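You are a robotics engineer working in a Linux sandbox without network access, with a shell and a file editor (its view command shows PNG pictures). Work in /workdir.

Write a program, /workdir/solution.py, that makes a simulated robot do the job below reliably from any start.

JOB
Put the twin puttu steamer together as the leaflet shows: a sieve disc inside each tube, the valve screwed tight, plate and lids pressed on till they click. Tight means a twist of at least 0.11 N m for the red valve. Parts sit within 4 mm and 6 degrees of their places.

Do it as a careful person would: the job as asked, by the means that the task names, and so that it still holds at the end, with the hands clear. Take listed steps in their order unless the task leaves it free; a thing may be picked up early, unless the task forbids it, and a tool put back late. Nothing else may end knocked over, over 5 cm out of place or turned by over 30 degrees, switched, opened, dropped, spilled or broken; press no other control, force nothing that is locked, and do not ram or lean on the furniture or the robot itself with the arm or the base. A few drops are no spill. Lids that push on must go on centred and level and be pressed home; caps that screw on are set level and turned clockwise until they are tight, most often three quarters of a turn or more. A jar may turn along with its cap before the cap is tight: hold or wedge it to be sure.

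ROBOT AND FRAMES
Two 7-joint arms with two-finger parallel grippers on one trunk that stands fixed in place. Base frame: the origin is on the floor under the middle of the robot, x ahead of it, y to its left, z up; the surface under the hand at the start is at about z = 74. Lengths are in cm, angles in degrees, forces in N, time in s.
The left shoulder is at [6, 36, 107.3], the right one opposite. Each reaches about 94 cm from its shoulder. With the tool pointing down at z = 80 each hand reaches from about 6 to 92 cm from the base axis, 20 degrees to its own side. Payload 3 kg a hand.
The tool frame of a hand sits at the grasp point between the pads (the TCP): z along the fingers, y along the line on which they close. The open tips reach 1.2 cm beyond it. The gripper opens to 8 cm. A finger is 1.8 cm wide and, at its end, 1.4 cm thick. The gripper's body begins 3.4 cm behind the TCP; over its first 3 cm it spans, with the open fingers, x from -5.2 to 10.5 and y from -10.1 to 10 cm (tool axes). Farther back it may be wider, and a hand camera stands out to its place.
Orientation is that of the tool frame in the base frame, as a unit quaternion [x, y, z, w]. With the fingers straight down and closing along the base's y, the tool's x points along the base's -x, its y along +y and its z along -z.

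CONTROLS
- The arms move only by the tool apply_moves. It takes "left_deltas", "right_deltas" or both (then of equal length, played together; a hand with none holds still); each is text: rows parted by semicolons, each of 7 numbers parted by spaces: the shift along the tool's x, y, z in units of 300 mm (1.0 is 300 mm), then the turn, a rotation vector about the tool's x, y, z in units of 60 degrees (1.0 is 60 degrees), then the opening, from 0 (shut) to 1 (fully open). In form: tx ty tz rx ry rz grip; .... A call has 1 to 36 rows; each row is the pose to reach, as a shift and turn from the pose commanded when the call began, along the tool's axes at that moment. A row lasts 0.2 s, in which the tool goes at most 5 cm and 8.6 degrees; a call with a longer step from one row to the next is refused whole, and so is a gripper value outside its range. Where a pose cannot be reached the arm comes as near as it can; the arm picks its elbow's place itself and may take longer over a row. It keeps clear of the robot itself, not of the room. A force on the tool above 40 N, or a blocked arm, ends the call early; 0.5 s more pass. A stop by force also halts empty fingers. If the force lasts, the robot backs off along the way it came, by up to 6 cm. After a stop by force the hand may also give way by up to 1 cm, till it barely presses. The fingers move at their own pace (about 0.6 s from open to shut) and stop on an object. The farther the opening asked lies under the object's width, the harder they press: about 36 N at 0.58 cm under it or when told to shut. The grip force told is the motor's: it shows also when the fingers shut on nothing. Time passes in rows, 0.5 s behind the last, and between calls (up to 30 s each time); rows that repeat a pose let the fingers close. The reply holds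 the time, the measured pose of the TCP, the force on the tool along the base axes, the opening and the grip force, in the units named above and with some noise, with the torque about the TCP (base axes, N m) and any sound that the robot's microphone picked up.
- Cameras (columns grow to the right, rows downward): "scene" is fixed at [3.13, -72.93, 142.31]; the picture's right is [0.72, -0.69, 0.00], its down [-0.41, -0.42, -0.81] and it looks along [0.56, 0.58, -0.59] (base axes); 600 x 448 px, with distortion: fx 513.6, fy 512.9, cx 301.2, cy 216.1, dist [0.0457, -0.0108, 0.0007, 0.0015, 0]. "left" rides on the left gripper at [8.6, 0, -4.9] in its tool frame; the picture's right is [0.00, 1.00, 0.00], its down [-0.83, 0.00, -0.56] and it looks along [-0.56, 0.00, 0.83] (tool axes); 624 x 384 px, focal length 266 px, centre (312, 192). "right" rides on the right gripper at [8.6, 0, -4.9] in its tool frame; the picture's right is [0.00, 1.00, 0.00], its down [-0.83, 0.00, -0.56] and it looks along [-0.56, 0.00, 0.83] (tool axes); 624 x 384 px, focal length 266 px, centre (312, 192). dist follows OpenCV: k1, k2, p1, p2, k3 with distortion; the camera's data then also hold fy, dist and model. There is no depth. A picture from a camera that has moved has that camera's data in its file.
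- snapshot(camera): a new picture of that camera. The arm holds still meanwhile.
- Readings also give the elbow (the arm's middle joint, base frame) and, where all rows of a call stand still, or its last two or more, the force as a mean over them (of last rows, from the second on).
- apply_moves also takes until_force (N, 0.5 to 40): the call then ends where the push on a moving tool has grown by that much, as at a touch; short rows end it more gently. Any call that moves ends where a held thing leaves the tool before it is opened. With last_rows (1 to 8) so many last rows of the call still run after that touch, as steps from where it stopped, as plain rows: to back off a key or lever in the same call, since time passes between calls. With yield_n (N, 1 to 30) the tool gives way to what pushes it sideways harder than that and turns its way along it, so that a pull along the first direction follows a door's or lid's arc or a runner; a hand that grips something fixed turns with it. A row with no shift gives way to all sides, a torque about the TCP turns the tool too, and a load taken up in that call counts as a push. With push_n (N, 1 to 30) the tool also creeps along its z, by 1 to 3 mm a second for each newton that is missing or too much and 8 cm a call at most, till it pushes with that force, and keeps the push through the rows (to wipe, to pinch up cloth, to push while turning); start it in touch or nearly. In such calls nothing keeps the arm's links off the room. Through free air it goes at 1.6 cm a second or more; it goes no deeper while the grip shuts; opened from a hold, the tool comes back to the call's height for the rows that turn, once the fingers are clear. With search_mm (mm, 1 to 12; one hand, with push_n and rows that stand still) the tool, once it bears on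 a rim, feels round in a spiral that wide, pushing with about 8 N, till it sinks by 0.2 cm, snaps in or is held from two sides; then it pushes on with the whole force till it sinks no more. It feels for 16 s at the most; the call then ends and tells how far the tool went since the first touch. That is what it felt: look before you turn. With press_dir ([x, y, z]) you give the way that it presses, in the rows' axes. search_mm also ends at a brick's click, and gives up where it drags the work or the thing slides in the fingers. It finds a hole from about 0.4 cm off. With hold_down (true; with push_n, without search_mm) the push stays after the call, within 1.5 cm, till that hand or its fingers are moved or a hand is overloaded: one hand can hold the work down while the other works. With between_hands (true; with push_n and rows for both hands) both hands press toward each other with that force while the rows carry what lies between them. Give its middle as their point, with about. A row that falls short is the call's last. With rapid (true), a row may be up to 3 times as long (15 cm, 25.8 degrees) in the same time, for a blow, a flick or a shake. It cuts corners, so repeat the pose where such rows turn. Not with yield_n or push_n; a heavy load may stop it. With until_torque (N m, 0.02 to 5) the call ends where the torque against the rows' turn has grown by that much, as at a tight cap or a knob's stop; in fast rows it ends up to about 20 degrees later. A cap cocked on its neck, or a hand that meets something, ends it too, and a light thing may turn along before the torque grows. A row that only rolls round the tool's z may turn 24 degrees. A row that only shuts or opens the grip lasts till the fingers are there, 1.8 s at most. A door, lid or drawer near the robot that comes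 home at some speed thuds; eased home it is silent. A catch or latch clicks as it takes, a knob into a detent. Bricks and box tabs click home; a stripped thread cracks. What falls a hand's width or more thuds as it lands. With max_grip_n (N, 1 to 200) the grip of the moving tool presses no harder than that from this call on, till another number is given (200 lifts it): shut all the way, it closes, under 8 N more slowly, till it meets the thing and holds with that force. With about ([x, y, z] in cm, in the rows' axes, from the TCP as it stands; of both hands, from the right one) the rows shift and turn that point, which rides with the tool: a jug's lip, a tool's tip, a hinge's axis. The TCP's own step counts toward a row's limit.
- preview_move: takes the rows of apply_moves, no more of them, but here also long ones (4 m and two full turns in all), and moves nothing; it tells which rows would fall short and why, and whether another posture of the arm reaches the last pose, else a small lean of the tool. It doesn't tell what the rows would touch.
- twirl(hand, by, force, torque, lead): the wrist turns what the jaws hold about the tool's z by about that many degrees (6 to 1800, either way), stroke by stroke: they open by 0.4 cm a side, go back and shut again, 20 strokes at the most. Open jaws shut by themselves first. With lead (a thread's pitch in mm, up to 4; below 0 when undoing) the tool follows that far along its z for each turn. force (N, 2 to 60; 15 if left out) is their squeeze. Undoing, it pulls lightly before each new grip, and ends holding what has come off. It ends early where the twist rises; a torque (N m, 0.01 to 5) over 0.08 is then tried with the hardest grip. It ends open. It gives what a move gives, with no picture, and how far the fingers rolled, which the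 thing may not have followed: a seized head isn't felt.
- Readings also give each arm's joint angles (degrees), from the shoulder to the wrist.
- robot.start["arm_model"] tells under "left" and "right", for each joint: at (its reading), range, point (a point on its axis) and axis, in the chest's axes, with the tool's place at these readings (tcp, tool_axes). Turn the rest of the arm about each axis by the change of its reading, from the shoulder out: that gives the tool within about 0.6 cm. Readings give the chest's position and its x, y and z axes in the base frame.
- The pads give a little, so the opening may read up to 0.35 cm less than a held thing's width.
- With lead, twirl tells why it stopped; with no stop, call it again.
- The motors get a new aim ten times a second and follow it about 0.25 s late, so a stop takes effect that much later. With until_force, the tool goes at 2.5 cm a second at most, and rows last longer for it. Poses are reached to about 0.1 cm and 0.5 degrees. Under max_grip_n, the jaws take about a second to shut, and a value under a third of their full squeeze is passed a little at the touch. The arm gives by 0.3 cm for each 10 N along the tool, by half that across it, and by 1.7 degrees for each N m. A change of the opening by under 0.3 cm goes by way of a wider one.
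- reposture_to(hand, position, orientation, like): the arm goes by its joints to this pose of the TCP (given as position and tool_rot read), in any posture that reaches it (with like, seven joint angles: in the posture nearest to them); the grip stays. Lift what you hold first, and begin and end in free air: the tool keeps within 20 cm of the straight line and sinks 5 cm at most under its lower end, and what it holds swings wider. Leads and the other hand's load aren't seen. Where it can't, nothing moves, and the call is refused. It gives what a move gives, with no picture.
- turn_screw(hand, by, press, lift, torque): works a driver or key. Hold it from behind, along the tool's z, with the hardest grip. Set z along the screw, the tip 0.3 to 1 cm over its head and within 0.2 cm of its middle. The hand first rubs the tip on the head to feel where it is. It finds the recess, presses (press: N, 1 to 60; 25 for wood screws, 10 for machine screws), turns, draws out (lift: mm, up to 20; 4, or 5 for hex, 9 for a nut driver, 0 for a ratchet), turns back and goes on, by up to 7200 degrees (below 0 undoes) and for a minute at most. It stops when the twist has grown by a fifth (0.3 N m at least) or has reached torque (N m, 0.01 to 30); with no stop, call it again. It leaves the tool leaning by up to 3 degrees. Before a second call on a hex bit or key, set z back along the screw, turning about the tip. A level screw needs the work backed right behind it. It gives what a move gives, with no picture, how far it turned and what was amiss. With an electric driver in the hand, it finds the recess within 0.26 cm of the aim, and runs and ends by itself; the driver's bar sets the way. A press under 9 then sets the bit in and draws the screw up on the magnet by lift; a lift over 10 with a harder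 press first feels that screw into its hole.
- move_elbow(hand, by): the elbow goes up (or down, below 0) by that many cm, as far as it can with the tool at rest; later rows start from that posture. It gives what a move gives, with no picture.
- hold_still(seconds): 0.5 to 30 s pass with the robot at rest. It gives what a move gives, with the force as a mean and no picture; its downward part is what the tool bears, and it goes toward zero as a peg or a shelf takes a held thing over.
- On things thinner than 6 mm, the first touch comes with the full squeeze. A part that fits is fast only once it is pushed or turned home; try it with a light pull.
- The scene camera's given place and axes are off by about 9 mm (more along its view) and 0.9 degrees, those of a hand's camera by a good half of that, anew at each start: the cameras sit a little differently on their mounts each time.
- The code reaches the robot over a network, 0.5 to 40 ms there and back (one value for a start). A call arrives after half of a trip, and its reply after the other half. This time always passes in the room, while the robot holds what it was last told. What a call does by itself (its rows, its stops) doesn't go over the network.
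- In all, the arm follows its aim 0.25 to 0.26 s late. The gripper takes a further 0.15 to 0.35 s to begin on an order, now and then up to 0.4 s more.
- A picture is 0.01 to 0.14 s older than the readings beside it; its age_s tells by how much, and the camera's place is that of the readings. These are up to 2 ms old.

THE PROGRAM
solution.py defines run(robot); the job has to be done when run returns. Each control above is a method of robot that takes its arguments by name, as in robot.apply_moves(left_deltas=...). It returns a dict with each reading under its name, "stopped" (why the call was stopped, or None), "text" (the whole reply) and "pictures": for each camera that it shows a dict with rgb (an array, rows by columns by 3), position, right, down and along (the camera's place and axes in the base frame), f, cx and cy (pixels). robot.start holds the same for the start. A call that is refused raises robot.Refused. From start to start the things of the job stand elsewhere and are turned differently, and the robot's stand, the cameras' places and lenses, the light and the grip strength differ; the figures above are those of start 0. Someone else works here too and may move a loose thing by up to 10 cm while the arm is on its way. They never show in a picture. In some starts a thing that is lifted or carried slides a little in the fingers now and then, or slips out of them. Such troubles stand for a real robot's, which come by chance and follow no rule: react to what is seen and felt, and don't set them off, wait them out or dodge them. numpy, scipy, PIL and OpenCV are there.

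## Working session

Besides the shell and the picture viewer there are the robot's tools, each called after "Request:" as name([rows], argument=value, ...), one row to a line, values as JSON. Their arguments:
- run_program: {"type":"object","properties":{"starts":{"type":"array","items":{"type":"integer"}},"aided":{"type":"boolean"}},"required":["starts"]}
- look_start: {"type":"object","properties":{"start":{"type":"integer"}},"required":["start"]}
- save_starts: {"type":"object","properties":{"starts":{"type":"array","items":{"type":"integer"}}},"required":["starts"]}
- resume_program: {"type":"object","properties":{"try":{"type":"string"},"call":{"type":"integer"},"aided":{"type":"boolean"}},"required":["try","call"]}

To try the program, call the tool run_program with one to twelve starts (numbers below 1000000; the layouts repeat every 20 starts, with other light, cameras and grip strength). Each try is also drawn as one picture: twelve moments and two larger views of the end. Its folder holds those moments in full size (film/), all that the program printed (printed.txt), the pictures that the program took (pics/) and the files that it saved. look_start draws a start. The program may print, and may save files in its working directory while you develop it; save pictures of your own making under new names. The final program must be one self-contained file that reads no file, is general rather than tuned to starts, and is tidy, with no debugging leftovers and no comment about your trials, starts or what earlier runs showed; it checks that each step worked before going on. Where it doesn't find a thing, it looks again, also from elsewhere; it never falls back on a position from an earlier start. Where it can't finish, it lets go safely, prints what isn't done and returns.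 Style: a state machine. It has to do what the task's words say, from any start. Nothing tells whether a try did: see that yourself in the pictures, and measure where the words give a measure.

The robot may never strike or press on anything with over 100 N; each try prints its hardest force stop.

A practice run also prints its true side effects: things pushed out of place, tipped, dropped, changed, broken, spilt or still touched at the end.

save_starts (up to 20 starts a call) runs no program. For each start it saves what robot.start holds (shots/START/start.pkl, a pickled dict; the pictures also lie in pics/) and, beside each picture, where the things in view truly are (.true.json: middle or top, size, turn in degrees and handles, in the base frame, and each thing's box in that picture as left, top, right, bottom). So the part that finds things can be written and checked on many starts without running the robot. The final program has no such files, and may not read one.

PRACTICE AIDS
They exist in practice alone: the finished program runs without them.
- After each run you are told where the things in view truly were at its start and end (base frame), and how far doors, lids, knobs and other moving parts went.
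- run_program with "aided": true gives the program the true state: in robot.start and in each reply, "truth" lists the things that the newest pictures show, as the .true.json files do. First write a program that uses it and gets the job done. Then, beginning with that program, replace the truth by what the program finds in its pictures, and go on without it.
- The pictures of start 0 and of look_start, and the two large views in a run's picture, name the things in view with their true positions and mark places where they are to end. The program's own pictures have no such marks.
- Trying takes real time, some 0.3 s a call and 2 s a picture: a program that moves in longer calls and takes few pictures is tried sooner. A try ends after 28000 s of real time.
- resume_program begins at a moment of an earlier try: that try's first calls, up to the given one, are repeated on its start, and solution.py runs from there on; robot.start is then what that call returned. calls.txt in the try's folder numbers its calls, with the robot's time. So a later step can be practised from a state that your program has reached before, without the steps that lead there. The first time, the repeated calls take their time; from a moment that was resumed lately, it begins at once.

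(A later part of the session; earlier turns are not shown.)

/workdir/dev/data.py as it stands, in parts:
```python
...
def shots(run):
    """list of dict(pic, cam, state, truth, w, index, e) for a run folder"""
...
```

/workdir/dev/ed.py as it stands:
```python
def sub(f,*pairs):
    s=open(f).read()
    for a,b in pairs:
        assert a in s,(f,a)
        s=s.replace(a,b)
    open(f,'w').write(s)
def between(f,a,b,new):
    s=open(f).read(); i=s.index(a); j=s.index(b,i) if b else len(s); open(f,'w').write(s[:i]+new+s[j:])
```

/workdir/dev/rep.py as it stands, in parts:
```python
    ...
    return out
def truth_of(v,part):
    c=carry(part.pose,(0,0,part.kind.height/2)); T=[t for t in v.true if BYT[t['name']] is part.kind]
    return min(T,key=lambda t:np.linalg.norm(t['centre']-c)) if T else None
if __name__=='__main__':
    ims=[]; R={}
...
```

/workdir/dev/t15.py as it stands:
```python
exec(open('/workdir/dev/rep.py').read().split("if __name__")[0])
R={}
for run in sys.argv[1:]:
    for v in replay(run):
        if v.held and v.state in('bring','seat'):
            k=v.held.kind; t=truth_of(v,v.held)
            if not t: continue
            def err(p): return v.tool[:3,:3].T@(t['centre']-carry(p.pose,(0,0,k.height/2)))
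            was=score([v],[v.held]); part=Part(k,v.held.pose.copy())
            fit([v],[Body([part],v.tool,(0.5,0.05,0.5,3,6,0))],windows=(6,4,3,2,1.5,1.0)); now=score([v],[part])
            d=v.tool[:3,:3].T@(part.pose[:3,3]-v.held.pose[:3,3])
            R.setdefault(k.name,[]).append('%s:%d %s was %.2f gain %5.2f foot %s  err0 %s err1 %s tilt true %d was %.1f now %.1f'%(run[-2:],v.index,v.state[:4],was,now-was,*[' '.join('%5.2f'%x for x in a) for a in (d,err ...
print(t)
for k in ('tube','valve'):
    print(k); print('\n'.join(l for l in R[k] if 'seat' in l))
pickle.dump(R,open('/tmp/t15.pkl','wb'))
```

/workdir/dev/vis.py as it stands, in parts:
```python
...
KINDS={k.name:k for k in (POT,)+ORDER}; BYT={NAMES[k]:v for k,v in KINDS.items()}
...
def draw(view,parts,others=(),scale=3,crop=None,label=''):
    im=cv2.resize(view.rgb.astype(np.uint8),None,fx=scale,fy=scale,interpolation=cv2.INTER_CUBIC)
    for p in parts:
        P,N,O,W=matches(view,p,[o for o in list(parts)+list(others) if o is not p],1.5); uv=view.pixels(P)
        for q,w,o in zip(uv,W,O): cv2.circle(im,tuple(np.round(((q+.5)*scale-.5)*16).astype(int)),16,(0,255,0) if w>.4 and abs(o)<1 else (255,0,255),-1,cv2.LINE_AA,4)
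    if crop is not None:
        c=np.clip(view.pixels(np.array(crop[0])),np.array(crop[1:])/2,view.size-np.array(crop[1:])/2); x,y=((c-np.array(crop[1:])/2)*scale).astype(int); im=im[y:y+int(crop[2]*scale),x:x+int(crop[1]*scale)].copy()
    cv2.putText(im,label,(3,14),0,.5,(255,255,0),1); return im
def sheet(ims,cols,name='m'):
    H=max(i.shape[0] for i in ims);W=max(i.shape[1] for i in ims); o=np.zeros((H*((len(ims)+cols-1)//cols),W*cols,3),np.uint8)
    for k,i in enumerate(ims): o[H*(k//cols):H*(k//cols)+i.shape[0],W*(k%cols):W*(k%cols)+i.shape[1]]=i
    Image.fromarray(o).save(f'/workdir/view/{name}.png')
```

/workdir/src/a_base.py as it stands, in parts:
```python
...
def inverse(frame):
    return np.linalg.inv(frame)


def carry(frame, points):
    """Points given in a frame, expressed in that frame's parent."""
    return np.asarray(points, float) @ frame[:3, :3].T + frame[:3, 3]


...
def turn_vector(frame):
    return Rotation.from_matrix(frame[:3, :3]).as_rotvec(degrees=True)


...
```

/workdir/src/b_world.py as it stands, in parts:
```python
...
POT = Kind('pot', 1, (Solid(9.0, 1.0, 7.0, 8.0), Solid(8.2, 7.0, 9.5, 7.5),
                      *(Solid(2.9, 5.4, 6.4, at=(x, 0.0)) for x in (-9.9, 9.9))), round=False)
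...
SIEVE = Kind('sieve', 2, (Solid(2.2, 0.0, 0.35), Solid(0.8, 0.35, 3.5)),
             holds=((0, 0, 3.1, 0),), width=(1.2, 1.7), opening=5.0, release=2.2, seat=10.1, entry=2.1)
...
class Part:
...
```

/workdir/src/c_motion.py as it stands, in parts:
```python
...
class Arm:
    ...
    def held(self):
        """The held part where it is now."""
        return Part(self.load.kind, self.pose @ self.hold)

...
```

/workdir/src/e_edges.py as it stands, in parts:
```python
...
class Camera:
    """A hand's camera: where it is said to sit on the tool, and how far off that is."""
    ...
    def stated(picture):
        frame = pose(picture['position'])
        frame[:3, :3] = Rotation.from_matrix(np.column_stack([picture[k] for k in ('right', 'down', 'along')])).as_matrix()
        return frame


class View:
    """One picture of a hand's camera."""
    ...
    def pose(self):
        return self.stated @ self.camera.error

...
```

```bash
cd /workdir; cat > /tmp/a.py <<'E'
exec(open('/workdir/dev/vis.py').read())
def tool_of(r,a):
    t=pose(r[a+'_position']); t[:3,:3]=Rotation.from_quat(r[a+'_tool_rot']).as_matrix(); return t
for run in ['018_start46','018_start49']:
  L=pickle.load(open(f'runs/{run}/log.pkl','rb')); last={}; n=0
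  for i,e in enumerate(L):
    last.update(e['r'])
    if e['name']=='snapshot':
        n+=1
        if n==1: print(e['r'].keys(), e['cam'])
        a=e['kw']['camera']; t=tool_of(last,a); m=inverse(t)@Camera.stated(e['cam'])
        if n%3==0: print(i+1,a,e['state'],np.round(m[:3,3],3),np.round(turn_vector(m),2),e['cam'].get('age_s'),last[a+'_tool_rot'],last[a+'_position'])
E
python3 /tmp/a.py
```

```text
dict_keys(['stopped', 'taken', 'truth']) {'position': array([ 43.28,  40.03, 119.86]), 'right': array([0.0014, 1.    , 0.0025]), 'down': array([ 0.9692, -0.002 ,  0.2462]), 'along': array([ 0.2463,  0.0021, -0.9692]), 'f': 266.2, 'cx': 312.0, 'cy': 192.0, 'age_s': 0.036}
6 left survey [ 8.587 -0.07  -4.809] [-26.88 -26.84  87.14] 0.048 [-0.001, 0.985, -0.002, -0.174] [59.8, 18.1, 112.36]
12 right survey [ 8.63   0.025 -4.94 ] [-26.75 -26.91  87.15] 0.032 [0.0, 0.985, -0.002, -0.171] [59.85, -17.86, 112.27]
19 left calibrate [ 8.566  0.011 -4.791] [-26.88 -26.87  87.1 ] 0.049 [0.846, 0.534, 0.0, -0.001] [71.34, -3.7, 99.19]
26 right calibrate [ 8.637  0.02  -4.918] [-26.81 -26.84  87.08] 0.037 [-0.202, 0.972, -0.024, -0.118] [68.83, -8.65, 96.57]
33 right approach [ 8.645  0.004 -4.954] [-26.85 -26.88  87.09] 0.047 [0.501, 0.866, -0.001, 0.001] [70.95, -37.2, 84.51]
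43 right bring [ 8.595  0.032 -4.942] [-26.65 -26.83  87.15] 0.03 [-0.191, 0.982, 0.001, -0.006] [71.97, -14.38, 89.06]
52 right approach [ 8.572  0.047 -4.961] [-26.82 -26.79  87.15] 0.019 [-0.504, 0.864, -0.001, 0.004] [44.11, 1.55, 85.99]
61 right bring [ 8.562  0.023 -4.929] [-26.7  -26.89  87.08] 0.032 [-0.653, 0.758, -0.002, -0.003] [68.56, -11.43, 90.78]
72 left approach [ 8.557 -0.023 -4.821] [-26.87 -26.91  87.08] 0.029 [0.502, 0.865, 0.001, 0.0] [64.65, 10.44, 85.01]
82 left bring [ 8.549 -0.049 -4.835] [-26.79 -26.84  87.08] 0.033 [0.321, 0.947, 0.001, 0.0] [63.36, -6.47, 91.4]
91 left wedge_pot [ 8.598 -0.013 -4.819] [-26.76 -26.9   87.05] 0.032 [0.722, 0.624, -0.225, 0.197] [74.82, 2.62, 88.99]
100 left survey [ 8.578 -0.045 -4.85 ] [-26.73 -26.87  87.1 ] 0.026 [0.0, 0.984, 0.002, -0.175] [59.8, 17.77, 112.36]
106 right survey [ 8.604  0.03  -4.941] [-26.86 -26.84  87.1 ] 0.029 [0.0, 0.985, 0.0, -0.174] [59.91, -18.11, 112.43]
117 left survey [ 8.569 -0.03  -4.829] [-26.74 -26.88  87.16] 0.028 [-0.002, 0.985, 0.0, -0.173] [71.64, 37.96, 112.46]
123 right survey [ 8.603  0.007 -4.923] [-26.77 -26.84  87.09] 0.036 [0.0, 0.985, -0.001, -0.173] [71.77, -37.88, 112.57]
133 left survey [ 8.606 -0.075 -4.829] [-26.82 -26.79  87.11] 0.029 [0.001, 0.985, 0.0, -0.172] [49.84, 40.06, 112.07]
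139 right survey [ 8.612  0.02  -4.965] [-26.8  -26.75  87.12] 0.05 [-0.001, 0.985, -0.002, -0.172] [49.75, -40.11, 112.41]
146 left wedge_pot [ 8.553  0.    -4.83 ] [-26.72 -26.85  87.16] 0.02 [0.716, 0.63, -0.223, 0.201] [74.63, 2.98, 89.05]
155 left survey [ 8.591 -0.042 -4.845] [-26.73 -26.9   87.16] 0.02 [-0.001, 0.985, 0.001, -0.172] [59.82, 18.05, 112.35]
161 right survey [ 8.637  0.038 -4.932] [-26.76 -26.82  87.18] 0.047 [-0.001, 0.985, 0.001, -0.173] [59.93, -18.17, 112.49]
172 left survey [ 8.592 -0.073 -4.805] [-26.81 -26.82  87.04] 0.046 [0.002, 0.985, -0.001, -0.171] [71.83, 37.98, 112.51]
178 right survey [ 8.607  0.032 -4.951] [-26.77 -26.84  87.15] 0.047 [-0.001, 0.985, -0.001, -0.174] [72.0, -37.89, 112.31]
188 left survey [ 8.603 -0.048 -4.824] [-26.78 -26.81  87.12] 0.02 [0.001, 0.985, -0.001, -0.174] [49.87, 40.0, 112.42]
194 right survey [ 8.628  0.02  -4.949] [-26.79 -26.77  87.09] 0.034 [-0.001, 0.985, -0.002, -0.172] [49.74, -40.06, 112.47]
201 left wedge_pot [ 8.611  0.019 -4.836] [-26.73 -26.89  87.12] 0.047 [0.711, 0.635, -0.226, 0.2] [74.43, 2.85, 89.21]
247 right tighten [ 8.555  0.016 -4.966] [-26.69 -26.83  87.05] 0.049 [0.754, -0.657, -0.002, 0.0] [63.02, -6.92, 95.14]
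260 left grasp [ 8.618 -0.065 -4.831] [-26.84 -26.84  87.07] 0.04 [0.129, 0.992, 0.001, -0.001] [65.88, 22.98, 77.07]
268 left survey [ 8.581 -0.042 -4.822] [-26.77 -26.89  87.18] 0.037 [-0.001, 0.985, 0.001, -0.174] [60.12, 18.01, 112.42]
274 right survey [ 8.611  0.053 -4.947] [-26.7 -26.9  87.2] 0.045 [-0.002, 0.985, 0.001, -0.175] [59.63, -17.99, 112.4]
285 left grasp [ 8.604 -0.053 -4.826] [-26.84 -26.88  87.15] 0.03 [0.26, 0.965, 0.001, -0.003] [66.91, 17.04, 77.07]
294 left release [ 8.576 -0.036 -4.798] [-26.82 -26.89  87.14] 0.053 [0.313, 0.95, -0.001, -0.006] [69.31, -4.07, 93.14]
304 left grasp [ 8.578 -0.014 -4.809] [-26.83 -26.85  87.03] 0.046 [0.604, 0.79, -0.064, 0.086] [74.02, 10.96, 77.27]
313 left release [ 8.563 -0.023 -4.793] [-26.78 -26.94  87.07] 0.032 [0.431, 0.896, -0.045, 0.096] [68.35, -11.53, 93.31]
323 right grasp [ 8.587  0.032 -4.96 ] [-26.72 -26.86  87.21] 0.043 [-0.131, 0.991, 0.0, 0.0] [53.06, -17.94, 85.83]
333 right release [ 8.606  0.025 -4.946] [-26.71 -26.88  87.18] 0.033 [-0.204, 0.979, 0.0, -0.002] [68.35, -11.51, 102.04]
343 right grasp [ 8.622 -0.006 -4.925] [-26.75 -26.84  87.12] 0.024 [0.132, 0.991, -0.002, 0.0] [77.34, -49.17, 85.88]
354 right release [ 8.568  0.034 -4.931] [-26.7  -26.85  87.13] 0.044 [-0.565, 0.825, -0.002, 0.0] [69.22, -3.76, 101.96]
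363 right grasp [ 8.586  0.056 -4.926] [-26.8  -26.78  87.17] 0.047 [-0.133, 0.991, -0.002, 0.0] [60.87, -28.19, 76.64]
372 right release [ 8.613  0.029 -4.913] [-26.78 -26.85  87.12] 0.027 [-0.204, 0.979, -0.001, -0.002] [69.18, -3.91, 105.38]
382 right grasp [ 8.599  0.035 -4.949] [-26.66 -26.86  87.07] 0.036 [0.0, 0.995, 0.003, -0.104] [35.86, -37.76, 76.83]
391 right release [ 8.611 -0.017 -4.929] [-26.84 -26.83  87.11] 0.025 [-0.448, 0.888, -0.044, -0.094] [68.24, -11.72, 105.58]
dict_keys(['stopped', 'taken', 'truth']) {'position': array([ 43.43,  39.94, 119.82]), 'right': array([-0.0004,  1.    ,  0.0003]), 'down': array([0.97  , 0.0002, 0.2433]), 'along': array([ 0.2433,  0.0004, -0.97  ]), 'f': 266.2, 'cx': 312.0, 'cy': 192.0, 'age_s': 0.02}
6 left survey [ 8.54  -0.01  -4.839] [-26.74 -26.92  87.04] 0.014 [0.0, 0.985, 0.0, -0.173] [59.7, 18.04, 112.31]
12 right survey [ 8.651 -0.011 -4.924] [-26.72 -26.93  87.1 ] 0.012 [0.001, 0.985, -0.002, -0.174] [59.77, -18.1, 112.39]
19 left calibrate [ 8.573  0.029 -4.824] [-26.93 -26.84  86.99] 0.031 [0.849, 0.528, -0.001, 0.001] [63.01, 1.07, 99.23]
26 right calibrate [ 8.638 -0.005 -4.923] [-26.61 -26.82  87.05] 0.021 [-0.251, 0.937, -0.064, -0.234] [62.95, -2.41, 97.14]
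33 right approach [ 8.63   0.03  -4.963] [-26.72 -26.93  87.01] 0.036 [0.0, 1.0, 0.0, -0.001] [73.08, -42.44, 84.64]
42 right bring [ 8.61  -0.008 -4.923] [-26.75 -26.89  87.05] 0.029 [-0.243, 0.97, -0.004, -0.003] [64.28, -10.39, 88.94]
52 left approach [ 8.563  0.023 -4.814] [-26.92 -26.82  87.12] 0.017 [0.811, 0.585, -0.001, 0.002] [51.73, 21.75, 86.08]
62 left bring [ 8.573 -0.032 -4.823] [-26.84 -26.95  87.02] 0.023 [0.016, 1.0, -0.006, -0.004] [56.73, -3.82, 90.87]
72 left approach [ 8.589 -0.04  -4.806] [-26.77 -27.01  87.08] 0.043 [0.0, 1.0, 0.0, -0.002] [50.7, 35.8, 84.87]
83 left bring [ 8.583  0.027 -4.835] [-26.85 -26.93  87.05] 0.033 [0.393, 0.919, -0.002, 0.002] [60.22, -9.79, 91.6]
93 right approach [ 8.595  0.046 -4.956] [-26.67 -26.81  87.07] 0.035 [-0.381, 0.925, 0.001, 0.0] [40.21, -4.36, 94.73]
106 right set_down [ 8.606  0.046 -4.918] [-26.62 -26.89  87.08] 0.019 [-0.499, 0.866, 0.005, 0.001] [39.93, 12.02, 94.9]
119 right tighten [ 8.614  0.026 -4.963] [-26.93 -26.8   87.15] 0.028 [0.966, 0.258, 0.001, 0.0] [60.27, -9.66, 86.29]
161 left approach [ 8.56  -0.031 -4.813] [-26.73 -26.91  87.04] 0.04 [0.0, 1.0, 0.003, -0.001] [73.58, 38.77, 80.65]
171 left seat [ 8.553 -0.053 -4.824] [-26.8  -26.89  87.02] 0.038 [0.276, 0.961, 0.005, 0.001] [64.57, -3.93, 90.22]
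180 left approach [ 8.596  0.004 -4.809] [-26.93 -26.93  87.04] 0.023 [0.497, 0.862, -0.051, 0.088] [81.97, 17.35, 80.84]
190 left seat [ 8.56  -0.034 -4.818] [-26.81 -26.92  86.98] 0.017 [0.27, 0.957, -0.027, 0.1] [56.79, -3.65, 90.33]
200 right approach [ 8.605  0.03  -4.942] [-26.67 -26.85  87.01] 0.022 [-0.13, 0.991, 0.001, 0.0] [46.56, -21.02, 89.32]
210 right seat [ 8.6    0.028 -4.956] [-26.68 -26.9   87.07] 0.016 [-0.243, 0.97, -0.001, 0.0] [64.31, -3.87, 100.28]
222 right seat [ 8.636  0.023 -4.957] [-26.66 -26.81  87.02] 0.026 [-0.24, 0.971, 0.001, -0.001] [64.34, -3.91, 100.28]
234 right seat [ 8.588 -0.008 -4.894] [-26.6  -26.86  86.99] 0.017 [-0.244, 0.97, 0.001, 0.0] [64.45, -3.9, 100.32]
245 left approach [ 8.578 -0.027 -4.837] [-26.75 -26.89  87.06] 0.028 [0.259, 0.966, 0.0, 0.001] [40.02, 11.88, 94.82]
255 left bring [ 8.552 -0.05  -4.832] [-26.84 -26.96  87.02] 0.035 [0.017, 1.0, -0.001, -0.004] [56.53, -3.61, 103.39]
266 right approach [ 8.609  0.028 -4.926] [-26.82 -26.89  87.  ] 0.022 [0.128, 0.992, 0.0, -0.002] [50.99, -48.33, 85.77]
277 right bring [ 8.584  0.055 -4.921] [-26.69 -26.89  87.11] 0.039 [-0.242, 0.97, -0.003, 0.002] [64.31, -3.92, 104.38]
287 left approach [ 8.588  0.001 -4.804] [-26.84 -26.96  87.  ] 0.023 [0.499, 0.867, -0.001, -0.001] [35.35, -26.29, 85.74]
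297 left bring [ 8.56  -0.038 -4.828] [-26.74 -26.93  86.97] 0.026 [0.275, 0.961, -0.001, 0.002] [56.97, -3.8, 104.28]
307 left inspect [ 8.571 -0.024 -4.792] [-26.85 -26.99  86.98] 0.042 [0.312, 0.95, 0.002, 0.002] [53.76, 0.83, 109.82]
```

```bash
cd /workdir; python3 - <<'E'
exec(open('dev/ed.py').read())
between('dev/rep.py',"def tool_of(r,a):","def truth_of","""def tool_of(r,a):
    t=pose(r[a+'_position']); t[:3,:3]=Rotation.from_quat(r[a+'_tool_rot']).as_matrix(); return t
def replay(run):
    S=shots(run); out=[]; L=pickle.load(open(f'/workdir/runs/{run}/log.pkl','rb')); last={}; tools={}
    for i,e in enumerate(L):
        last.update(e['r'])
        if e['name']=='snapshot': tools[i+1]=tool_of(last,e['kw']['camera'])
    C={s['cam']:Camera(s['pic'],tools[s['index']]) for s in S[::-1]}
    for k in C: C[k].error=S[-1]['e']['mounts'][k]
    for s in S:
        e=s['e']; v=View(s['pic'],C[s['cam']],s['w']); v.s=s; v.index=s['index']; v.state=s['state']; v.arm_pose=tools[v.index]
        v.world=[]
        for n,p,slot in e['world']: q=Part(KINDS[n],p.copy()); q.slot=slot; v.world.append(q)
        n,h=e['arms'][s['cam']]; v.held=n and Part(KINDS[n],v.arm_pose@h); v.hold=h
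        v.steamer=[p for p in v.world if p.slot is not None or p.kind is POT]
        v.true=[t for t in s['truth'] or [] if t['name'] in BYT]; out.append(v)
    return out
""")
sub('dev/t15.py',("v.tool","v.arm_pose"),("('tube','valve')","('tube','valve','sieve','lid')"))
E
sed -n '/== valve/,/home valve/p' runs/018_start46/out.txt; python3 dev/t15.py 018_start{46,47,48,49,51,52,54,55,56}
```

```text
[69 148s] == valve left 0 cost 1.7 [-60.  -0.   0.]
[72 159s]    locate ['valve'] 1 score 0.68 [ 0.01 -0.06  0.  ] turn 0.0 
[74 161s]    locate ['valve'] 1 score 0.59 [ 0.02 -0.02  0.  ] turn 0.0 
[80 167s]    locate ['valve'] 1 score 0.39 [ 0.01 -0.16  0.  ] turn 0.0 
[82 172s]       true held red valve [ 0.28 -0.01 -0.04] 0
[82 172s]    hold valve was 0.55
[82 172s]    locate ['pot', 'gasket'] 3 score 0.63 [ 0.02 -0.13  0.  ] turn 0.6 
[82 172s]    locate ['plate'] 1 score 0.62 [-0.01  0.    0.02] turn 0.1 
[84 174s]       true held red valve [ 0.27  0.02 -0.08] 0
[84 174s]    hold valve was 0.55
[84 174s]    locate ['pot', 'gasket'] 3 score 0.61 [ 0.03 -0.01  0.  ] turn 0.1 
[84 174s]    locate ['plate'] 1 score 0.61 [-0.03  0.04  0.08] turn 0.6 
[86 179s]    seat valve True off [ 0.09  0.01 -0.1 ] [0.1, -0.6, 0.8]
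[89 182s]    locate ['valve'] 1 score 0.70 [-0.16  0.14  0.03] turn 1.1 
[89 182s]    home valve True [-0.16  0.14  0.03] tilt 1.1 turn 1.1
{'name': 'sieve disc', 'centre': [60.4, -6.2, 88.9], 'size': [4.4, 4.4, 3.6], 'yaw': 99.0, 'tilt': 0, 'foot_top_z': [87.1, 90.7]}
tube
46:327 seat was 0.68 gain  0.05 foot  0.13 -0.01  0.01  err0  0.13  0.03  0.05 err1  0.04  0.03  0.04 tilt true 0 was 0.2 now 0.2
46:348 seat was 0.60 gain  0.06 foot -0.00  0.13 -0.03  err0 -0.01  0.06 -0.07 err1  0.02 -0.01 -0.04 tilt true 0 was 0.4 now 0.2
47:250 seat was 0.67 gain  0.02 foot  0.04 -0.01  0.01  err0  0.02 -0.08 -0.01 err1 -0.00 -0.07 -0.02 tilt true 0 was 0.3 now 0.1
47:270 seat was 0.68 gain  0.04 foot  0.02 -0.07  0.03  err0 -0.04 -0.06 -0.01 err1 -0.05 -0.03 -0.04 tilt true 1 was 0.2 now 0.5
48:214 seat was 0.55 gain  0.03 foot -0.07  0.08  0.04  err0 -0.07  0.01 -0.03 err1  0.00 -0.04 -0.07 tilt true 0 was 0.2 now 0.5
48:234 seat was 0.61 gain  0.02 foot  0.01  0.01  0.03  err0  0.05  0.06 -0.04 err1  0.06  0.07 -0.07 tilt true 0 was 0.2 now 0.0
49:210 seat was 0.60 gain  0.08 foot -0.39 -0.03  0.15  err0 -0.19  0.03  0.18 err1 -0.04  0.05  0.02 tilt true 2 was 0.2 now 1.9
49:214 seat was 0.58 gain  0.09 foot -0.36 -0.02  0.19  err0 -0.14  0.03  0.16 err1  0.00  0.05 -0.04 tilt true 2 was 0.2 now 1.8
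49:218 seat was 0.57 gain  0.10 foot -0.34 -0.02  0.16  err0 -0.14  0.07  0.12 err1 -0.03  0.09 -0.05 tilt true 2 was 0.3 now 2.0
49:222 seat was 0.57 gain  0.10 foot -0.33 -0.02  0.16  err0 -0.19  0.06  0.18 err1 -0.08  0.08  0.01 tilt true 2 was 0.1 now 1.8
49:226 seat was 0.59 gain  0.07 foot -0.42 -0.02  0.19  err0 -0.16  0.04  0.18 err1  0.04  0.06 -0.01 tilt true 2 was 0.1 now 1.8
49:230 seat was 0.60 gain  0.08 foot -0.34  0.00  0.15  err0 -0.11  0.04  0.15 err1  0.02  0.04 -0.00 tilt true 3 was 0.6 now 2.4
49:234 seat was 0.56 gain  0.12 foot -0.28 -0.06  0.23  err0 -0.12 -0.03  0.22 err1 -0.01  0.02 -0.01 tilt true 2 was 0.0 now 1.4
49:236 seat was 0.71 gain -0.05 foot -0.03  0.01 -0.07  err0 -0.02  0.09 -0.11 err1  0.01  0.09 -0.04 tilt true 1 was 0.4 now 0.5
49:257 seat was 0.63 gain  0.07 foot  0.06  0.02  0.02  err0  0.01  0.03  0.04 err1 -0.05  0.01  0.02 tilt true 0 was 0.1 now 0.2
51:201 seat was 0.62 gain  0.09 foot  0.17  0.02 -0.00  err0  0.10  0.04  0.03 err1 -0.03  0.04  0.03 tilt true 0 was 0.1 now 0.3
51:247 seat was 0.54 gain  0.16 foot  0.08  0.03  0.24  err0 -0.02 -0.03  0.27 err1  0.03 -0.05  0.03 tilt true 1 was 0.3 now 1.3
51:249 seat was 0.64 gain  0.07 foot  0.04 -0.05 -0.04  err0  0.06 -0.03 -0.04 err1  0.03  0.00  0.01 tilt true 0 was 0.3 now 0.2
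52:209 seat was 0.69 gain  0.02 foot  0.07 -0.06 -0.06  err0  0.03  0.01 -0.07 err1 -0.03  0.05 -0.01 tilt true 0 was 0.3 now 0.4
52:231 seat was 0.72 gain  0.02 foot  0.02 -0.03 -0.00  err0 -0.04  0.07 -0.01 err1 -0.02  0.07 -0.01 tilt true 0 was 0.2 now 0.3
54:211 seat was 0.69 gain -0.01 foot  0.15  0.10 -0.03  err0  0.08 -0.03 -0.03 err1 -0.01 -0.06  0.00 tilt true 0 was 0.2 now 0.9
54:232 seat was 0.66 gain  0.10 foot  0.19  0.03 -0.02  err0  0.18  0.03 -0.02 err1  0.05 -0.01  0.00 tilt true 0 was 0.0 now 0.5
55:196 seat was 0.74 gain -0.01 foot  0.25  0.09 -0.19  err0  0.08  0.02  0.03 err1 -0.13 -0.02  0.22 tilt true 0 was 0.3 now 0.1
55:217 seat was 0.68 gain  0.05 foot  0.01 -0.07  0.08  err0 -0.01 -0.01  0.01 err1  0.04  0.01 -0.07 tilt true 1 was 0.1 now 0.8
valve
46:84 seat was 0.55 gain  0.01 foot  0.23 -0.00 -0.11  err0  0.27  0.02 -0.08 err1  0.05  0.02  0.03 tilt true 0 was 0.3 now 0.3
47:87 seat was 0.61 gain  0.01 foot -0.04 -0.03 -0.01  err0 -0.07 -0.01  0.01 err1 -0.03  0.01  0.02 tilt true 1 was 0.4 now 0.6
48:104 seat was 0.57 gain  0.01 foot -0.01  0.02  0.01  err0 -0.01 -0.03 -0.03 err1 -0.01 -0.05 -0.04 tilt true 0 was 0.3 now 0.3
49:85 seat was 0.63 gain  0.01 foot  0.15  0.02 -0.06  err0  0.11  0.11  0.01 err1 -0.02  0.09  0.08 tilt true 1 was 0.5 now 1.2
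51:89 seat was 0.39 gain  0.08 foot  0.09 -0.01  0.01  err0  0.14 -0.07 -0.04 err1  0.06 -0.07 -0.05 tilt true 0 was 0.3 now 0.6
52:87 seat was 0.63 gain -0.00 foot -0.04  0.01  0.01  err0  0.08  0.03 -0.01 err1  0.11  0.02 -0.02 tilt true 0 was 0.4 now 0.6
54:83 seat was 0.66 gain  0.01 foot  0.14 -0.02 -0.05  err0  0.01 -0.12 -0.03 err1 -0.11 -0.11  0.02 tilt true 0 was 0.2 now 0.9
55:84 seat was 0.49 gain  0.02 foot  0.00  0.02 -0.05  err0  0.05 -0.02 -0.02 err1  0.04 -0.02  0.03 tilt true 0 was 0.1 now 0.7
56:112 seat was 0.68 gain  0.01 foot  0.06  0.00 -0.03  err0  0.03  0.04 -0.00 err1 -0.03  0.04  0.03 tilt true 0 was 0.1 now 0.4
56:116 seat was 0.67 gain  0.01 foot  0.07 -0.01 -0.06  err0  0.04 -0.03  0.00 err1 -0.02 -0.02  0.06 tilt true 0 was 0.0 now 0.5
56:120 seat was 0.66 gain  0.03 foot  0.09 -0.01 -0.02  err0  0.05  0.03 -0.01 err1 -0.03  0.03  0.01 tilt true 0 was 0.4 now 0.0
56:124 seat was 0.67 gain  0.02 foot  0.07 -0.01 -0.06  err0  0.03 -0.01 -0.00 err1 -0.03 -0.00  0.06 tilt true 0 was 0.3 now 0.1
sieve
46:289 seat was 0.25 gain -0.00 foot -0.01  0.01 -0.02  err0  0.02  0.04 -0.01 err1  0.02  0.04  0.01 tilt true 0 was 0.1 now 0.5
46:308 seat was 0.33 gain  0.06 foot -0.01 -0.06  0.06  err0  0.02 -0.02 -0.11 err1  0.05  0.02 -0.17 tilt true 0 was 0.1 now 1.1
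47:185 seat was 0.27 gain  0.08 foot  0.22 -0.00  0.00  err0 -0.16 -0.00  0.03 err1 -0.37  0.01  0.03 tilt true 1 was 0.1 now 0.5
47:229 seat was 0.21 gain  0.01 foot  0.18 -0.03 -0.36  err0 -0.01  0.06 -0.10 err1 -0.33  0.08  0.25 tilt true 0 was 0.1 now 4.6
48:175 seat was 0.33 gain  0.05 foot  0.31  0.02 -0.15  err0 -0.03 -0.05 -0.05 err1 -0.34 -0.06  0.10 tilt true 1 was 0.4 now 0.4
48:194 seat was 0.27 gain  0.06 foot  0.27  0.00 -0.11  err0 -0.08 -0.08 -0.06 err1 -0.34 -0.09  0.05 tilt true 0 was 0.1 now 0.3
49:171 seat was 0.20 gain  0.05 foot  0.25 -0.00 -0.04  err0  0.02  0.06  0.00 err1 -0.17  0.06  0.04 tilt true 0 was 0.2 now 2.0
49:190 seat was 0.39 gain  0.00 foot  0.01 -0.03 -0.00  err0  0.13  0.04 -0.17 err1  0.11  0.05 -0.17 tilt true 1 was 0.2 now 0.7
51:162 seat was 0.39 gain  0.06 foot  0.32 -0.01 -0.16  err0  0.08 -0.09 -0.11 err1 -0.30 -0.09  0.06 tilt true 0 was 0.1 now 2.1
51:181 seat was 0.41 gain  0.01 foot -0.03 -0.03  0.03  err0  0.11 -0.07 -0.12 err1  0.13 -0.04 -0.15 tilt true 0 was 0.4 now 0.4
52:161 seat was 0.28 gain  0.06 foot  0.33  0.10 -0.19  err0  0.05  0.11 -0.05 err1 -0.28  0.06  0.14 tilt true 0 was 0.1 now 1.7
52:181 seat was 0.37 gain -0.02 foot  0.42 -0.05 -0.21  err0  0.04 -0.01 -0.04 err1 -0.41  0.01  0.17 tilt true 0 was 0.2 now 1.2
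52:185 seat was 0.38 gain  0.01 foot -0.03 -0.01  0.03  err0 -0.00 -0.03 -0.07 err1  0.02 -0.03 -0.10 tilt true 0 was 0.2 now 0.4
52:189 seat was 0.39 gain  0.01 foot -0.00  0.01 -0.01  err0 -0.01  0.05 -0.06 err1 -0.02  0.05 -0.05 tilt true 0 was 0.2 now 0.1
54:154 seat was 0.26 gain  0.04 foot  0.24 -0.04 -0.10  err0 -0.04 -0.13 -0.01 err1 -0.28 -0.10  0.09 tilt true 0 was 0.0 now 0.5
54:192 seat was 0.33 gain  0.05 foot  0.31  0.02 -0.20  err0  0.05 -0.03 -0.10 err1 -0.28 -0.04  0.10 tilt true 0 was 0.2 now 0.8
55:158 seat was 0.23 gain  0.05 foot  0.33 -0.02 -0.06  err0  0.10  0.00 -0.08 err1 -0.19  0.02 -0.02 tilt true 1 was 0.3 now 1.1
55:177 seat was 0.25 gain  0.06 foot  0.36  0.08 -0.14  err0  0.07  0.04 -0.03 err1 -0.30 -0.01  0.11 tilt true 0 was 0.5 now 0.7
56:197 seat was 0.21 gain  0.07 foot  0.19  0.05 -0.01  err0 -0.05  0.01  0.00 err1 -0.20 -0.01  0.01 tilt true 0 was 0.2 now 1.5
lid
46:367 seat was 0.53 gain  0.00 foot  0.03 -0.03 -0.07  err0  0.01 -0.08 -0.10 err1 -0.02 -0.06 -0.03 tilt true 0 was 0.3 now 0.3
46:386 seat was 0.55 gain  0.03 foot -0.17  0.02 -0.05  err0  0.07 -0.03 -0.08 err1  0.12 -0.04 -0.06 tilt true 0 was 0.3 now 4.3
47:290 seat was 0.59 gain  0.00 foot  0.01 -0.02 -0.01  err0 -0.08 -0.05 -0.05 err1 -0.10 -0.03 -0.04 tilt true 0 was 0.2 now 0.2
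47:309 seat was 0.54 gain -0.00 foot  0.03 -0.01 -0.08  err0 -0.02  0.00 -0.10 err1 -0.04  0.01 -0.02 tilt true 1 was 0.3 now 0.4
48:254 seat was 0.53 gain  0.00 foot  0.00  0.03 -0.03  err0 -0.11  0.05 -0.06 err1 -0.12  0.04 -0.03 tilt true 0 was 0.1 now 0.7
48:274 seat was 0.43 gain  0.02 foot  0.05  0.02 -0.03  err0 -0.03  0.10 -0.08 err1 -0.08  0.10 -0.05 tilt true 0 was 0.2 now 0.5
49:279 seat was 0.47 gain  0.05 foot  0.01  0.03 -0.09  err0 -0.05  0.09 -0.08 err1 -0.08  0.09  0.01 tilt true 0 was 0.1 now 1.4
49:299 seat was 0.62 gain  0.03 foot  0.17  0.06 -0.08  err0  0.12  0.10 -0.09 err1  0.03  0.07 -0.01 tilt true 3 was 0.1 now 3.4
51:295 seat was 0.56 gain  0.02 foot  0.10  0.00 -0.12  err0  0.07  0.10 -0.07 err1 -0.04  0.11  0.05 tilt true 1 was 0.1 now 0.4
51:339 seat was 0.67 gain  0.00 foot -0.13 -0.00  0.06  err0 -0.09 -0.07  0.07 err1  0.01 -0.06  0.01 tilt true 1 was 0.2 now 1.0
52:252 seat was 0.49 gain -0.00 foot -0.08  0.01  0.01  err0  0.02  0.05 -0.04 err1  0.07  0.04 -0.05 tilt true 0 was 0.2 now 1.3
52:271 seat was 0.46 gain  0.01 foot  0.03  0.04 -0.05  err0  0.03  0.04 -0.07 err1 -0.00  0.02 -0.02 tilt true 1 was 0.1 now 0.5
54:252 seat was 0.44 gain  0.04 foot  0.08 -0.04 -0.10  err0  0.09 -0.02 -0.10 err1 -0.01  0.01  0.00 tilt true 0 was 0.3 now 0.6
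54:272 seat was 0.61 gain  0.02 foot  0.09 -0.03 -0.10  err0 -0.01 -0.07 -0.09 err1 -0.09 -0.05  0.01 tilt true 0 was 0.2 now 0.4
55:236 seat was 0.42 gain  0.03 foot -0.17  0.01 -0.01  err0 -0.04  0.08 -0.05 err1  0.07  0.09 -0.04 tilt true 0 was 0.3 now 2.1
55:255 seat was 0.42 gain  0.01 foot -0.08  0.02 -0.04  err0 -0.03 -0.00 -0.08 err1  0.01 -0.00 -0.04 tilt true 0 was 0.1 now 1.5
```

```bash
cd /workdir; cat > /tmp/a.py <<'E'
exec(open('/workdir/dev/rep.py').read().split("if __name__")[0])
ims=[]
for run,i in [(48,175),(52,161),(52,181),(54,154),(55,177),(47,229)]:
    v=[v for v in replay(f'018_start{run}') if v.index==i][0]
    c=carry(v.held.pose,(0,0,1))
    ims.append(draw(v,[],scale=4,crop=(c,110,110),label=f'{run}:{i}'))
    ims.append(draw(v,[v.held],scale=4,crop=(c,110,110)))
sheet(ims,4)
E
python3 /tmp/a.py
```

```text
(no output)
```

View /workdir/view/m.png

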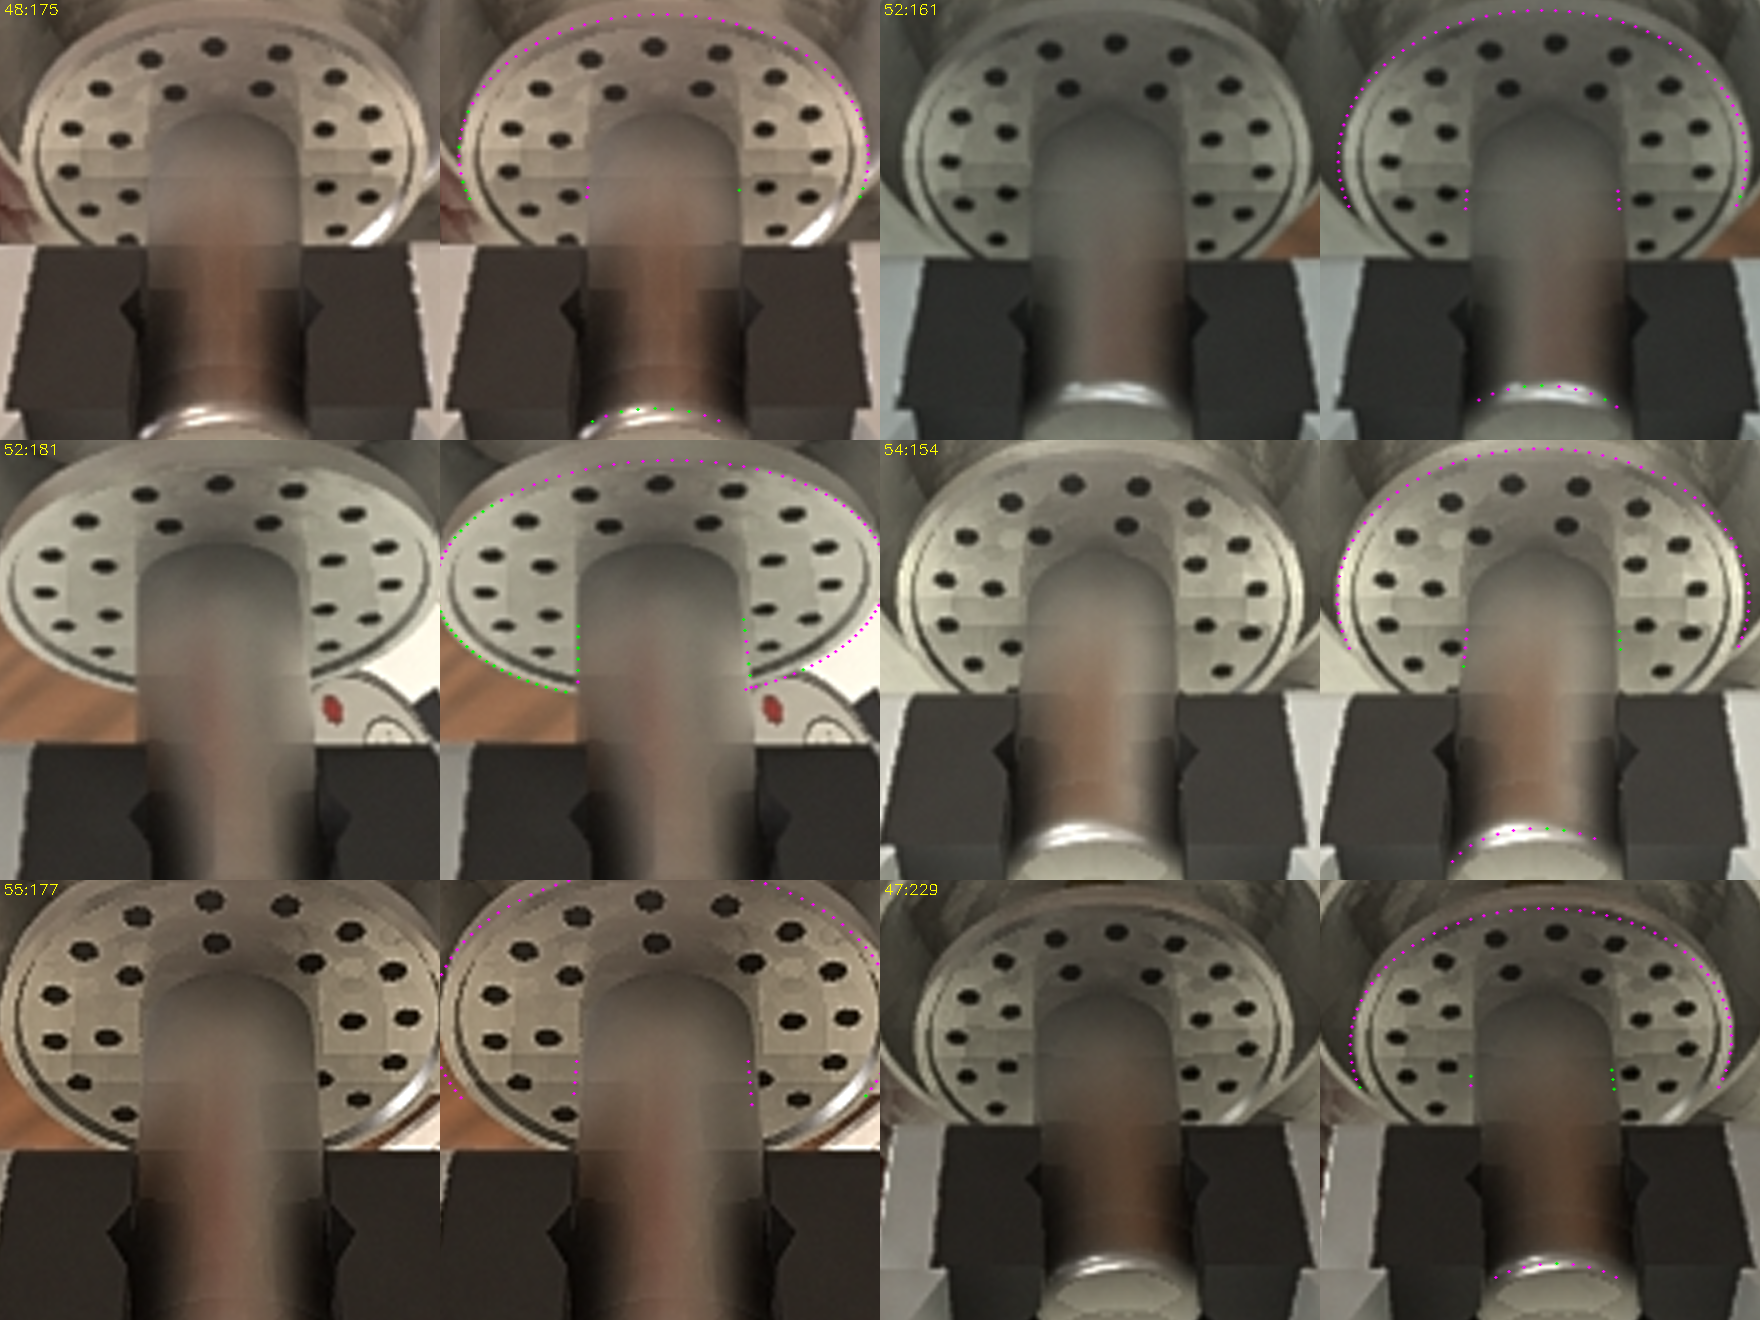

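```bash
cd /workdir; for k in gasket plate valve sieve tube lid; do echo $k; grep -h -B2 "home $k" runs/018_*/out.txt | grep "locate \['$k'\]" | awk '{printf "%s ", $7}'; echo; grep -h "home $k" runs/018_*/out.txt | sed 's/.*home [a-z]* //; s/ turn.*//; s/True//' | tr '\n' ';' | sed 's/  */ /g'; echo; done; cat > /tmp/a.py <<'E'
exec(open('/workdir/dev/rep.py').read().split("if __name__")[0])
ims=[]
for run in (46,48,52,54):
    for v in replay(f'018_start{run}'):
        p=[p for p in v.world if p.kind is SIEVE and p.slot is not None]
        if v.state=='release' and v.s['e']['plan'][0]=='sieve':
            p=[q for q in p if q.slot==v.s['e']['plan'][1]][0]
            c=carry(p.pose,(0,0,1))
            ims.append(draw(v,[p],v.steamer,scale=4,crop=(c,110,110),label=f'{run}:{v.index}'))
sheet(ims,4)
E
python3 /tmp/a.py
```

```text
gasket
0.86 0.85 0.84 0.88 0.84 0.84 0.87 0.88 0.86 0.86 
 [ 0.04 0.04 -0.03] tilt 0.2; [-0.01 0. -0.06] tilt 0.3; [ 0.12 0.18 -0.04] tilt 0.5; [ 0.05 0.05 -0.03] tilt 0.2; [ 0.04 -0.03 -0.04] tilt 0.3; [-0. -0.07 0.02] tilt 0.3; [ 0.09 -0.03 -0. ] tilt 0.2; [-0.01 0.05 -0. ] tilt 0.1; [ 0.03 -0.07 -0.03] tilt 0.2; [-0.01 0.08 0.02] tilt 0.1;
plate
0.70 0.58 0.79 0.68 0.77 0.57 0.70 0.71 0.76 0.79 0.65 0.72 0.55 0.80 0.71 0.70 0.61 0.66 
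 [0.02 0.04 0. ] tilt 0.2; [-0.1 0.14 0.05] tilt 0.4; [ 0.06 -0.04 -0.04] tilt 0.1; [ 0.07 0.01 -0.03] tilt 0.8; [ 0.12 -0.09 -0.02] tilt 0.1; [ 0.08 -0.1 0.1 ] tilt 0.2; [0.09 0.02 0.02] tilt 0.1; [0.19 0.14 0.04] tilt 0.2; [ 0.09 -0.09 0.03] tilt 0.0; [ 0.07 -0.07 0.02] tilt 0.2; [ 0.07 -0.08 -0.03] tilt 0.7; [-0.05 -0.14 -0.01] tilt 0.2; [ 0.09 -0.1 0.05] tilt 1.3; [ 0.06 0.04 -0.02] tilt 0.2; [0.05 0.01 0.02] tilt 0.3; [ 0.01 -0.05 -0.01] tilt 0.1; [0.11 0.06 0.02] tilt 0.3; [ 0.08 -0. 0.04] tilt 0.1;
valve
0.70 0.79 0.72 0.76 0.73 0.65 0.70 0.70 0.69 0.69 0.75 0.78 0.76 0.75 0.74 0.75 0.73 
 [-0.16 0.14 0.03] tilt 1.1; [ 0. 0.02 -0.27] tilt 1.0; [-0.07 0.09 -0.05] tilt 1.4; [-0. -0.05 -0.22] tilt 1.8; [-0.03 -0.07 -0.01] tilt 0.3; [-0.05 0.06 -0.49] tilt 1.8; [-0.02 -0. -0.04] tilt 1.6; [-0.09 0.01 -0.24] tilt 0.4; [-0.09 0.03 0.06] tilt 1.3; [-0.03 -0.05 -0.37] tilt 0.4; [ 0.04 0.07 -0.06] tilt 1.2; [ 0.06 0.09 -0.43] tilt 1.1; [-0.01 0.07 -0.07] tilt 1.8; [ 0.03 -0.01 -0.38] tilt 0.4; [-0.02 0.05 0.03] tilt 1.3; [-0.02 0.01 -0.23] tilt 0.5; [-0.11 0.04 0.01] tilt 1.5;
sieve
0.35 0.33 0.32 0.31 0.37 0.36 0.32 0.35 0.36 0.36 0.28 0.35 0.32 0.34 0.38 0.34 0.36 
 [-0.05 -0.03 0.01] tilt 0.4; [-0.04 0.1 0.01] tilt 0.4; [ 0.02 -0.09 0.04] tilt 0.3; [ 0.01 -0.07 0.04] tilt 0.4; [-0.21 -0.2 0.06] tilt 0.1; [0.03 0.09 0.06] tilt 0.1; [0.02 0.06 0. ] tilt 0.3; [-0.05 0.05 -0.03] tilt 0.1; [-0.05 0.11 0. ] tilt 0.1; [-0.04 -0.16 0.03] tilt 0.1; [-0.01 0.04 0.04] tilt 0.2; [-0.03 0.17 0.02] tilt 0.2; [-0.02 -0.09 0.02] tilt 0.3; [ 0.07 -0.07 0.02] tilt 0.2; [ 0.01 -0.05 0. ] tilt 0.2; [0.03 0.06 0.02] tilt 0.2; [ 0.08 -0.07 -0.03] tilt 0.1;
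tube
0.70 0.72 0.86 0.86 0.85 0.77 0.72 0.80 0.79 0.86 0.60 0.70 0.79 0.79 0.71 0.63 0.70 0.85 0.77 0.74 0.77 0.84 0.80 0.70 0.77 0.84 0.86 0.74 0.78 0.81 0.82 0.89 0.68 0.72 0.83 0.84 0.84 
 [-0.15 -0.07 0.13] tilt 0.3; [-0.11 -0.02 0.04] tilt 0.3; [ 0. -0.04 0.16] tilt 0.4; [-0.01 -0.06 0.15] tilt 0.4; [-0.11 0.05 0.07] tilt 0.3; [-0.08 -0.04 0.12] tilt 0.2; [-0.03 -0.01 0.19] tilt 0.5; [0.1 0.01 0.08] tilt 0.2; [-0.03 -0.02 0.05] tilt 0.3; [-0.02 0.06 -0.09] tilt 0.3; [0.13 0.2 0.04] tilt 0.7; [ 0.22 -0.09 0.1 ] tilt 1.5; [-0.07 -0.01 0.11] tilt 0.4; [-0.05 0.06 0.08] tilt 0.4; [-0.02 0.08 0.14] tilt 0.1; [ 0.12 -0.03 0.11] tilt 1.0; [-0.17 -0.13 0.07] tilt 0.3; [-0.21 -0.06 0.07] tilt 0.4; [ 0.12 -0.01 -0.02] tilt 0.1; [ 0.05 -0.04 0.05] tilt 1.0; [-0.1 -0.03 0.12] tilt 0.1; [0.05 0.1 0.02] tilt 0.3; [-0. -0.01 0.05] tilt 0.5; [0.16 0.01 0.04] tilt 0.6; [-0.1 0.02 0.07] tilt 0.4; [-0.21 0.05 0.03] tilt 0.5; [-0.02 0.04 0.1 ] tilt 0.1; [-0.07 0.08 0.08] tilt 0.2; [-0.04 0.16 0.09] tilt 0.2; [-0.02 -0.04 0.07] tilt 0.3; [0.03 0.1 0.2 ] tilt 0.6; [0.06 0.05 0.19] tilt 0.3;
lid
0.61 0.72 0.64 0.64 0.66 0.83 0.85 0.65 0.66 0.85 0.78 0.77 0.79 0.80 0.64 0.65 0.76 0.60 0.60 0.83 0.85 0.84 0.80 0.80 0.86 0.59 0.72 0.67 0.67 0.61 0.86 0.84 0.84 0.85 0.72 0.56 0.67 0.59 0.58 0.64 
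 [ 0.03 -0.07 0.03] tilt 0.9; [ 0.1 -0.03 0.02] tilt 0.2; [-0.01 -0.06 0.1 ] tilt 0.5; [0.01 0. 0.12] tilt 0.3; [ 0.14 -0.08 0.06] tilt 0.1; [-0.04 0.03 0.05] tilt 0.1; [-0.07 0.02 0.1 ] tilt 0.1; [ 0.12 -0.04 0.1 ] tilt 0.3; [0.06 0.08 0. ] tilt 0.5; [-0.02 -0.01 0.03] tilt 0.6; [0.05 0.06 0.02] tilt 0.3; [ 0.05 -0.05 -0.05] tilt 0.6; [-0.02 -0. 0.02] tilt 0.6; [ 0.02 0.04 -0.05] tilt 0.4; [-0.07 0.01 0.08] tilt 0.7; [0. 0.03 0.06] tilt 0.3; [ 0.07 -0.01 0.01] tilt 0.2; [0.22 0.02 0.03] tilt 0.4; [0.02 0. 0.02] tilt 0.8; [0.04 0.01 0. ] tilt 0.3; [ 0.03 0.02 -0.04] tilt 0.3; [ 0.07 0.02 -0.06] tilt 0.3; [0.05 0.02 0.01] tilt 0.8; [ 0. -0.01 0.03] tilt 0.5; [0.01 0.02 0.1 ] tilt 0.3; [ 0.02 -0.03 0.09] tilt 0.3; [0.03 0. 0.08] tilt 0.1; [0.02 0.03 0.06] tilt 0.5; [-0.06 -0.03 0.08] tilt 1.1; [0.06 0.02 0.01] tilt 0.4; [-0.04 0.02 0.14] tilt 0.6; [-0.02 0. 0.14] tilt 0.4;
```

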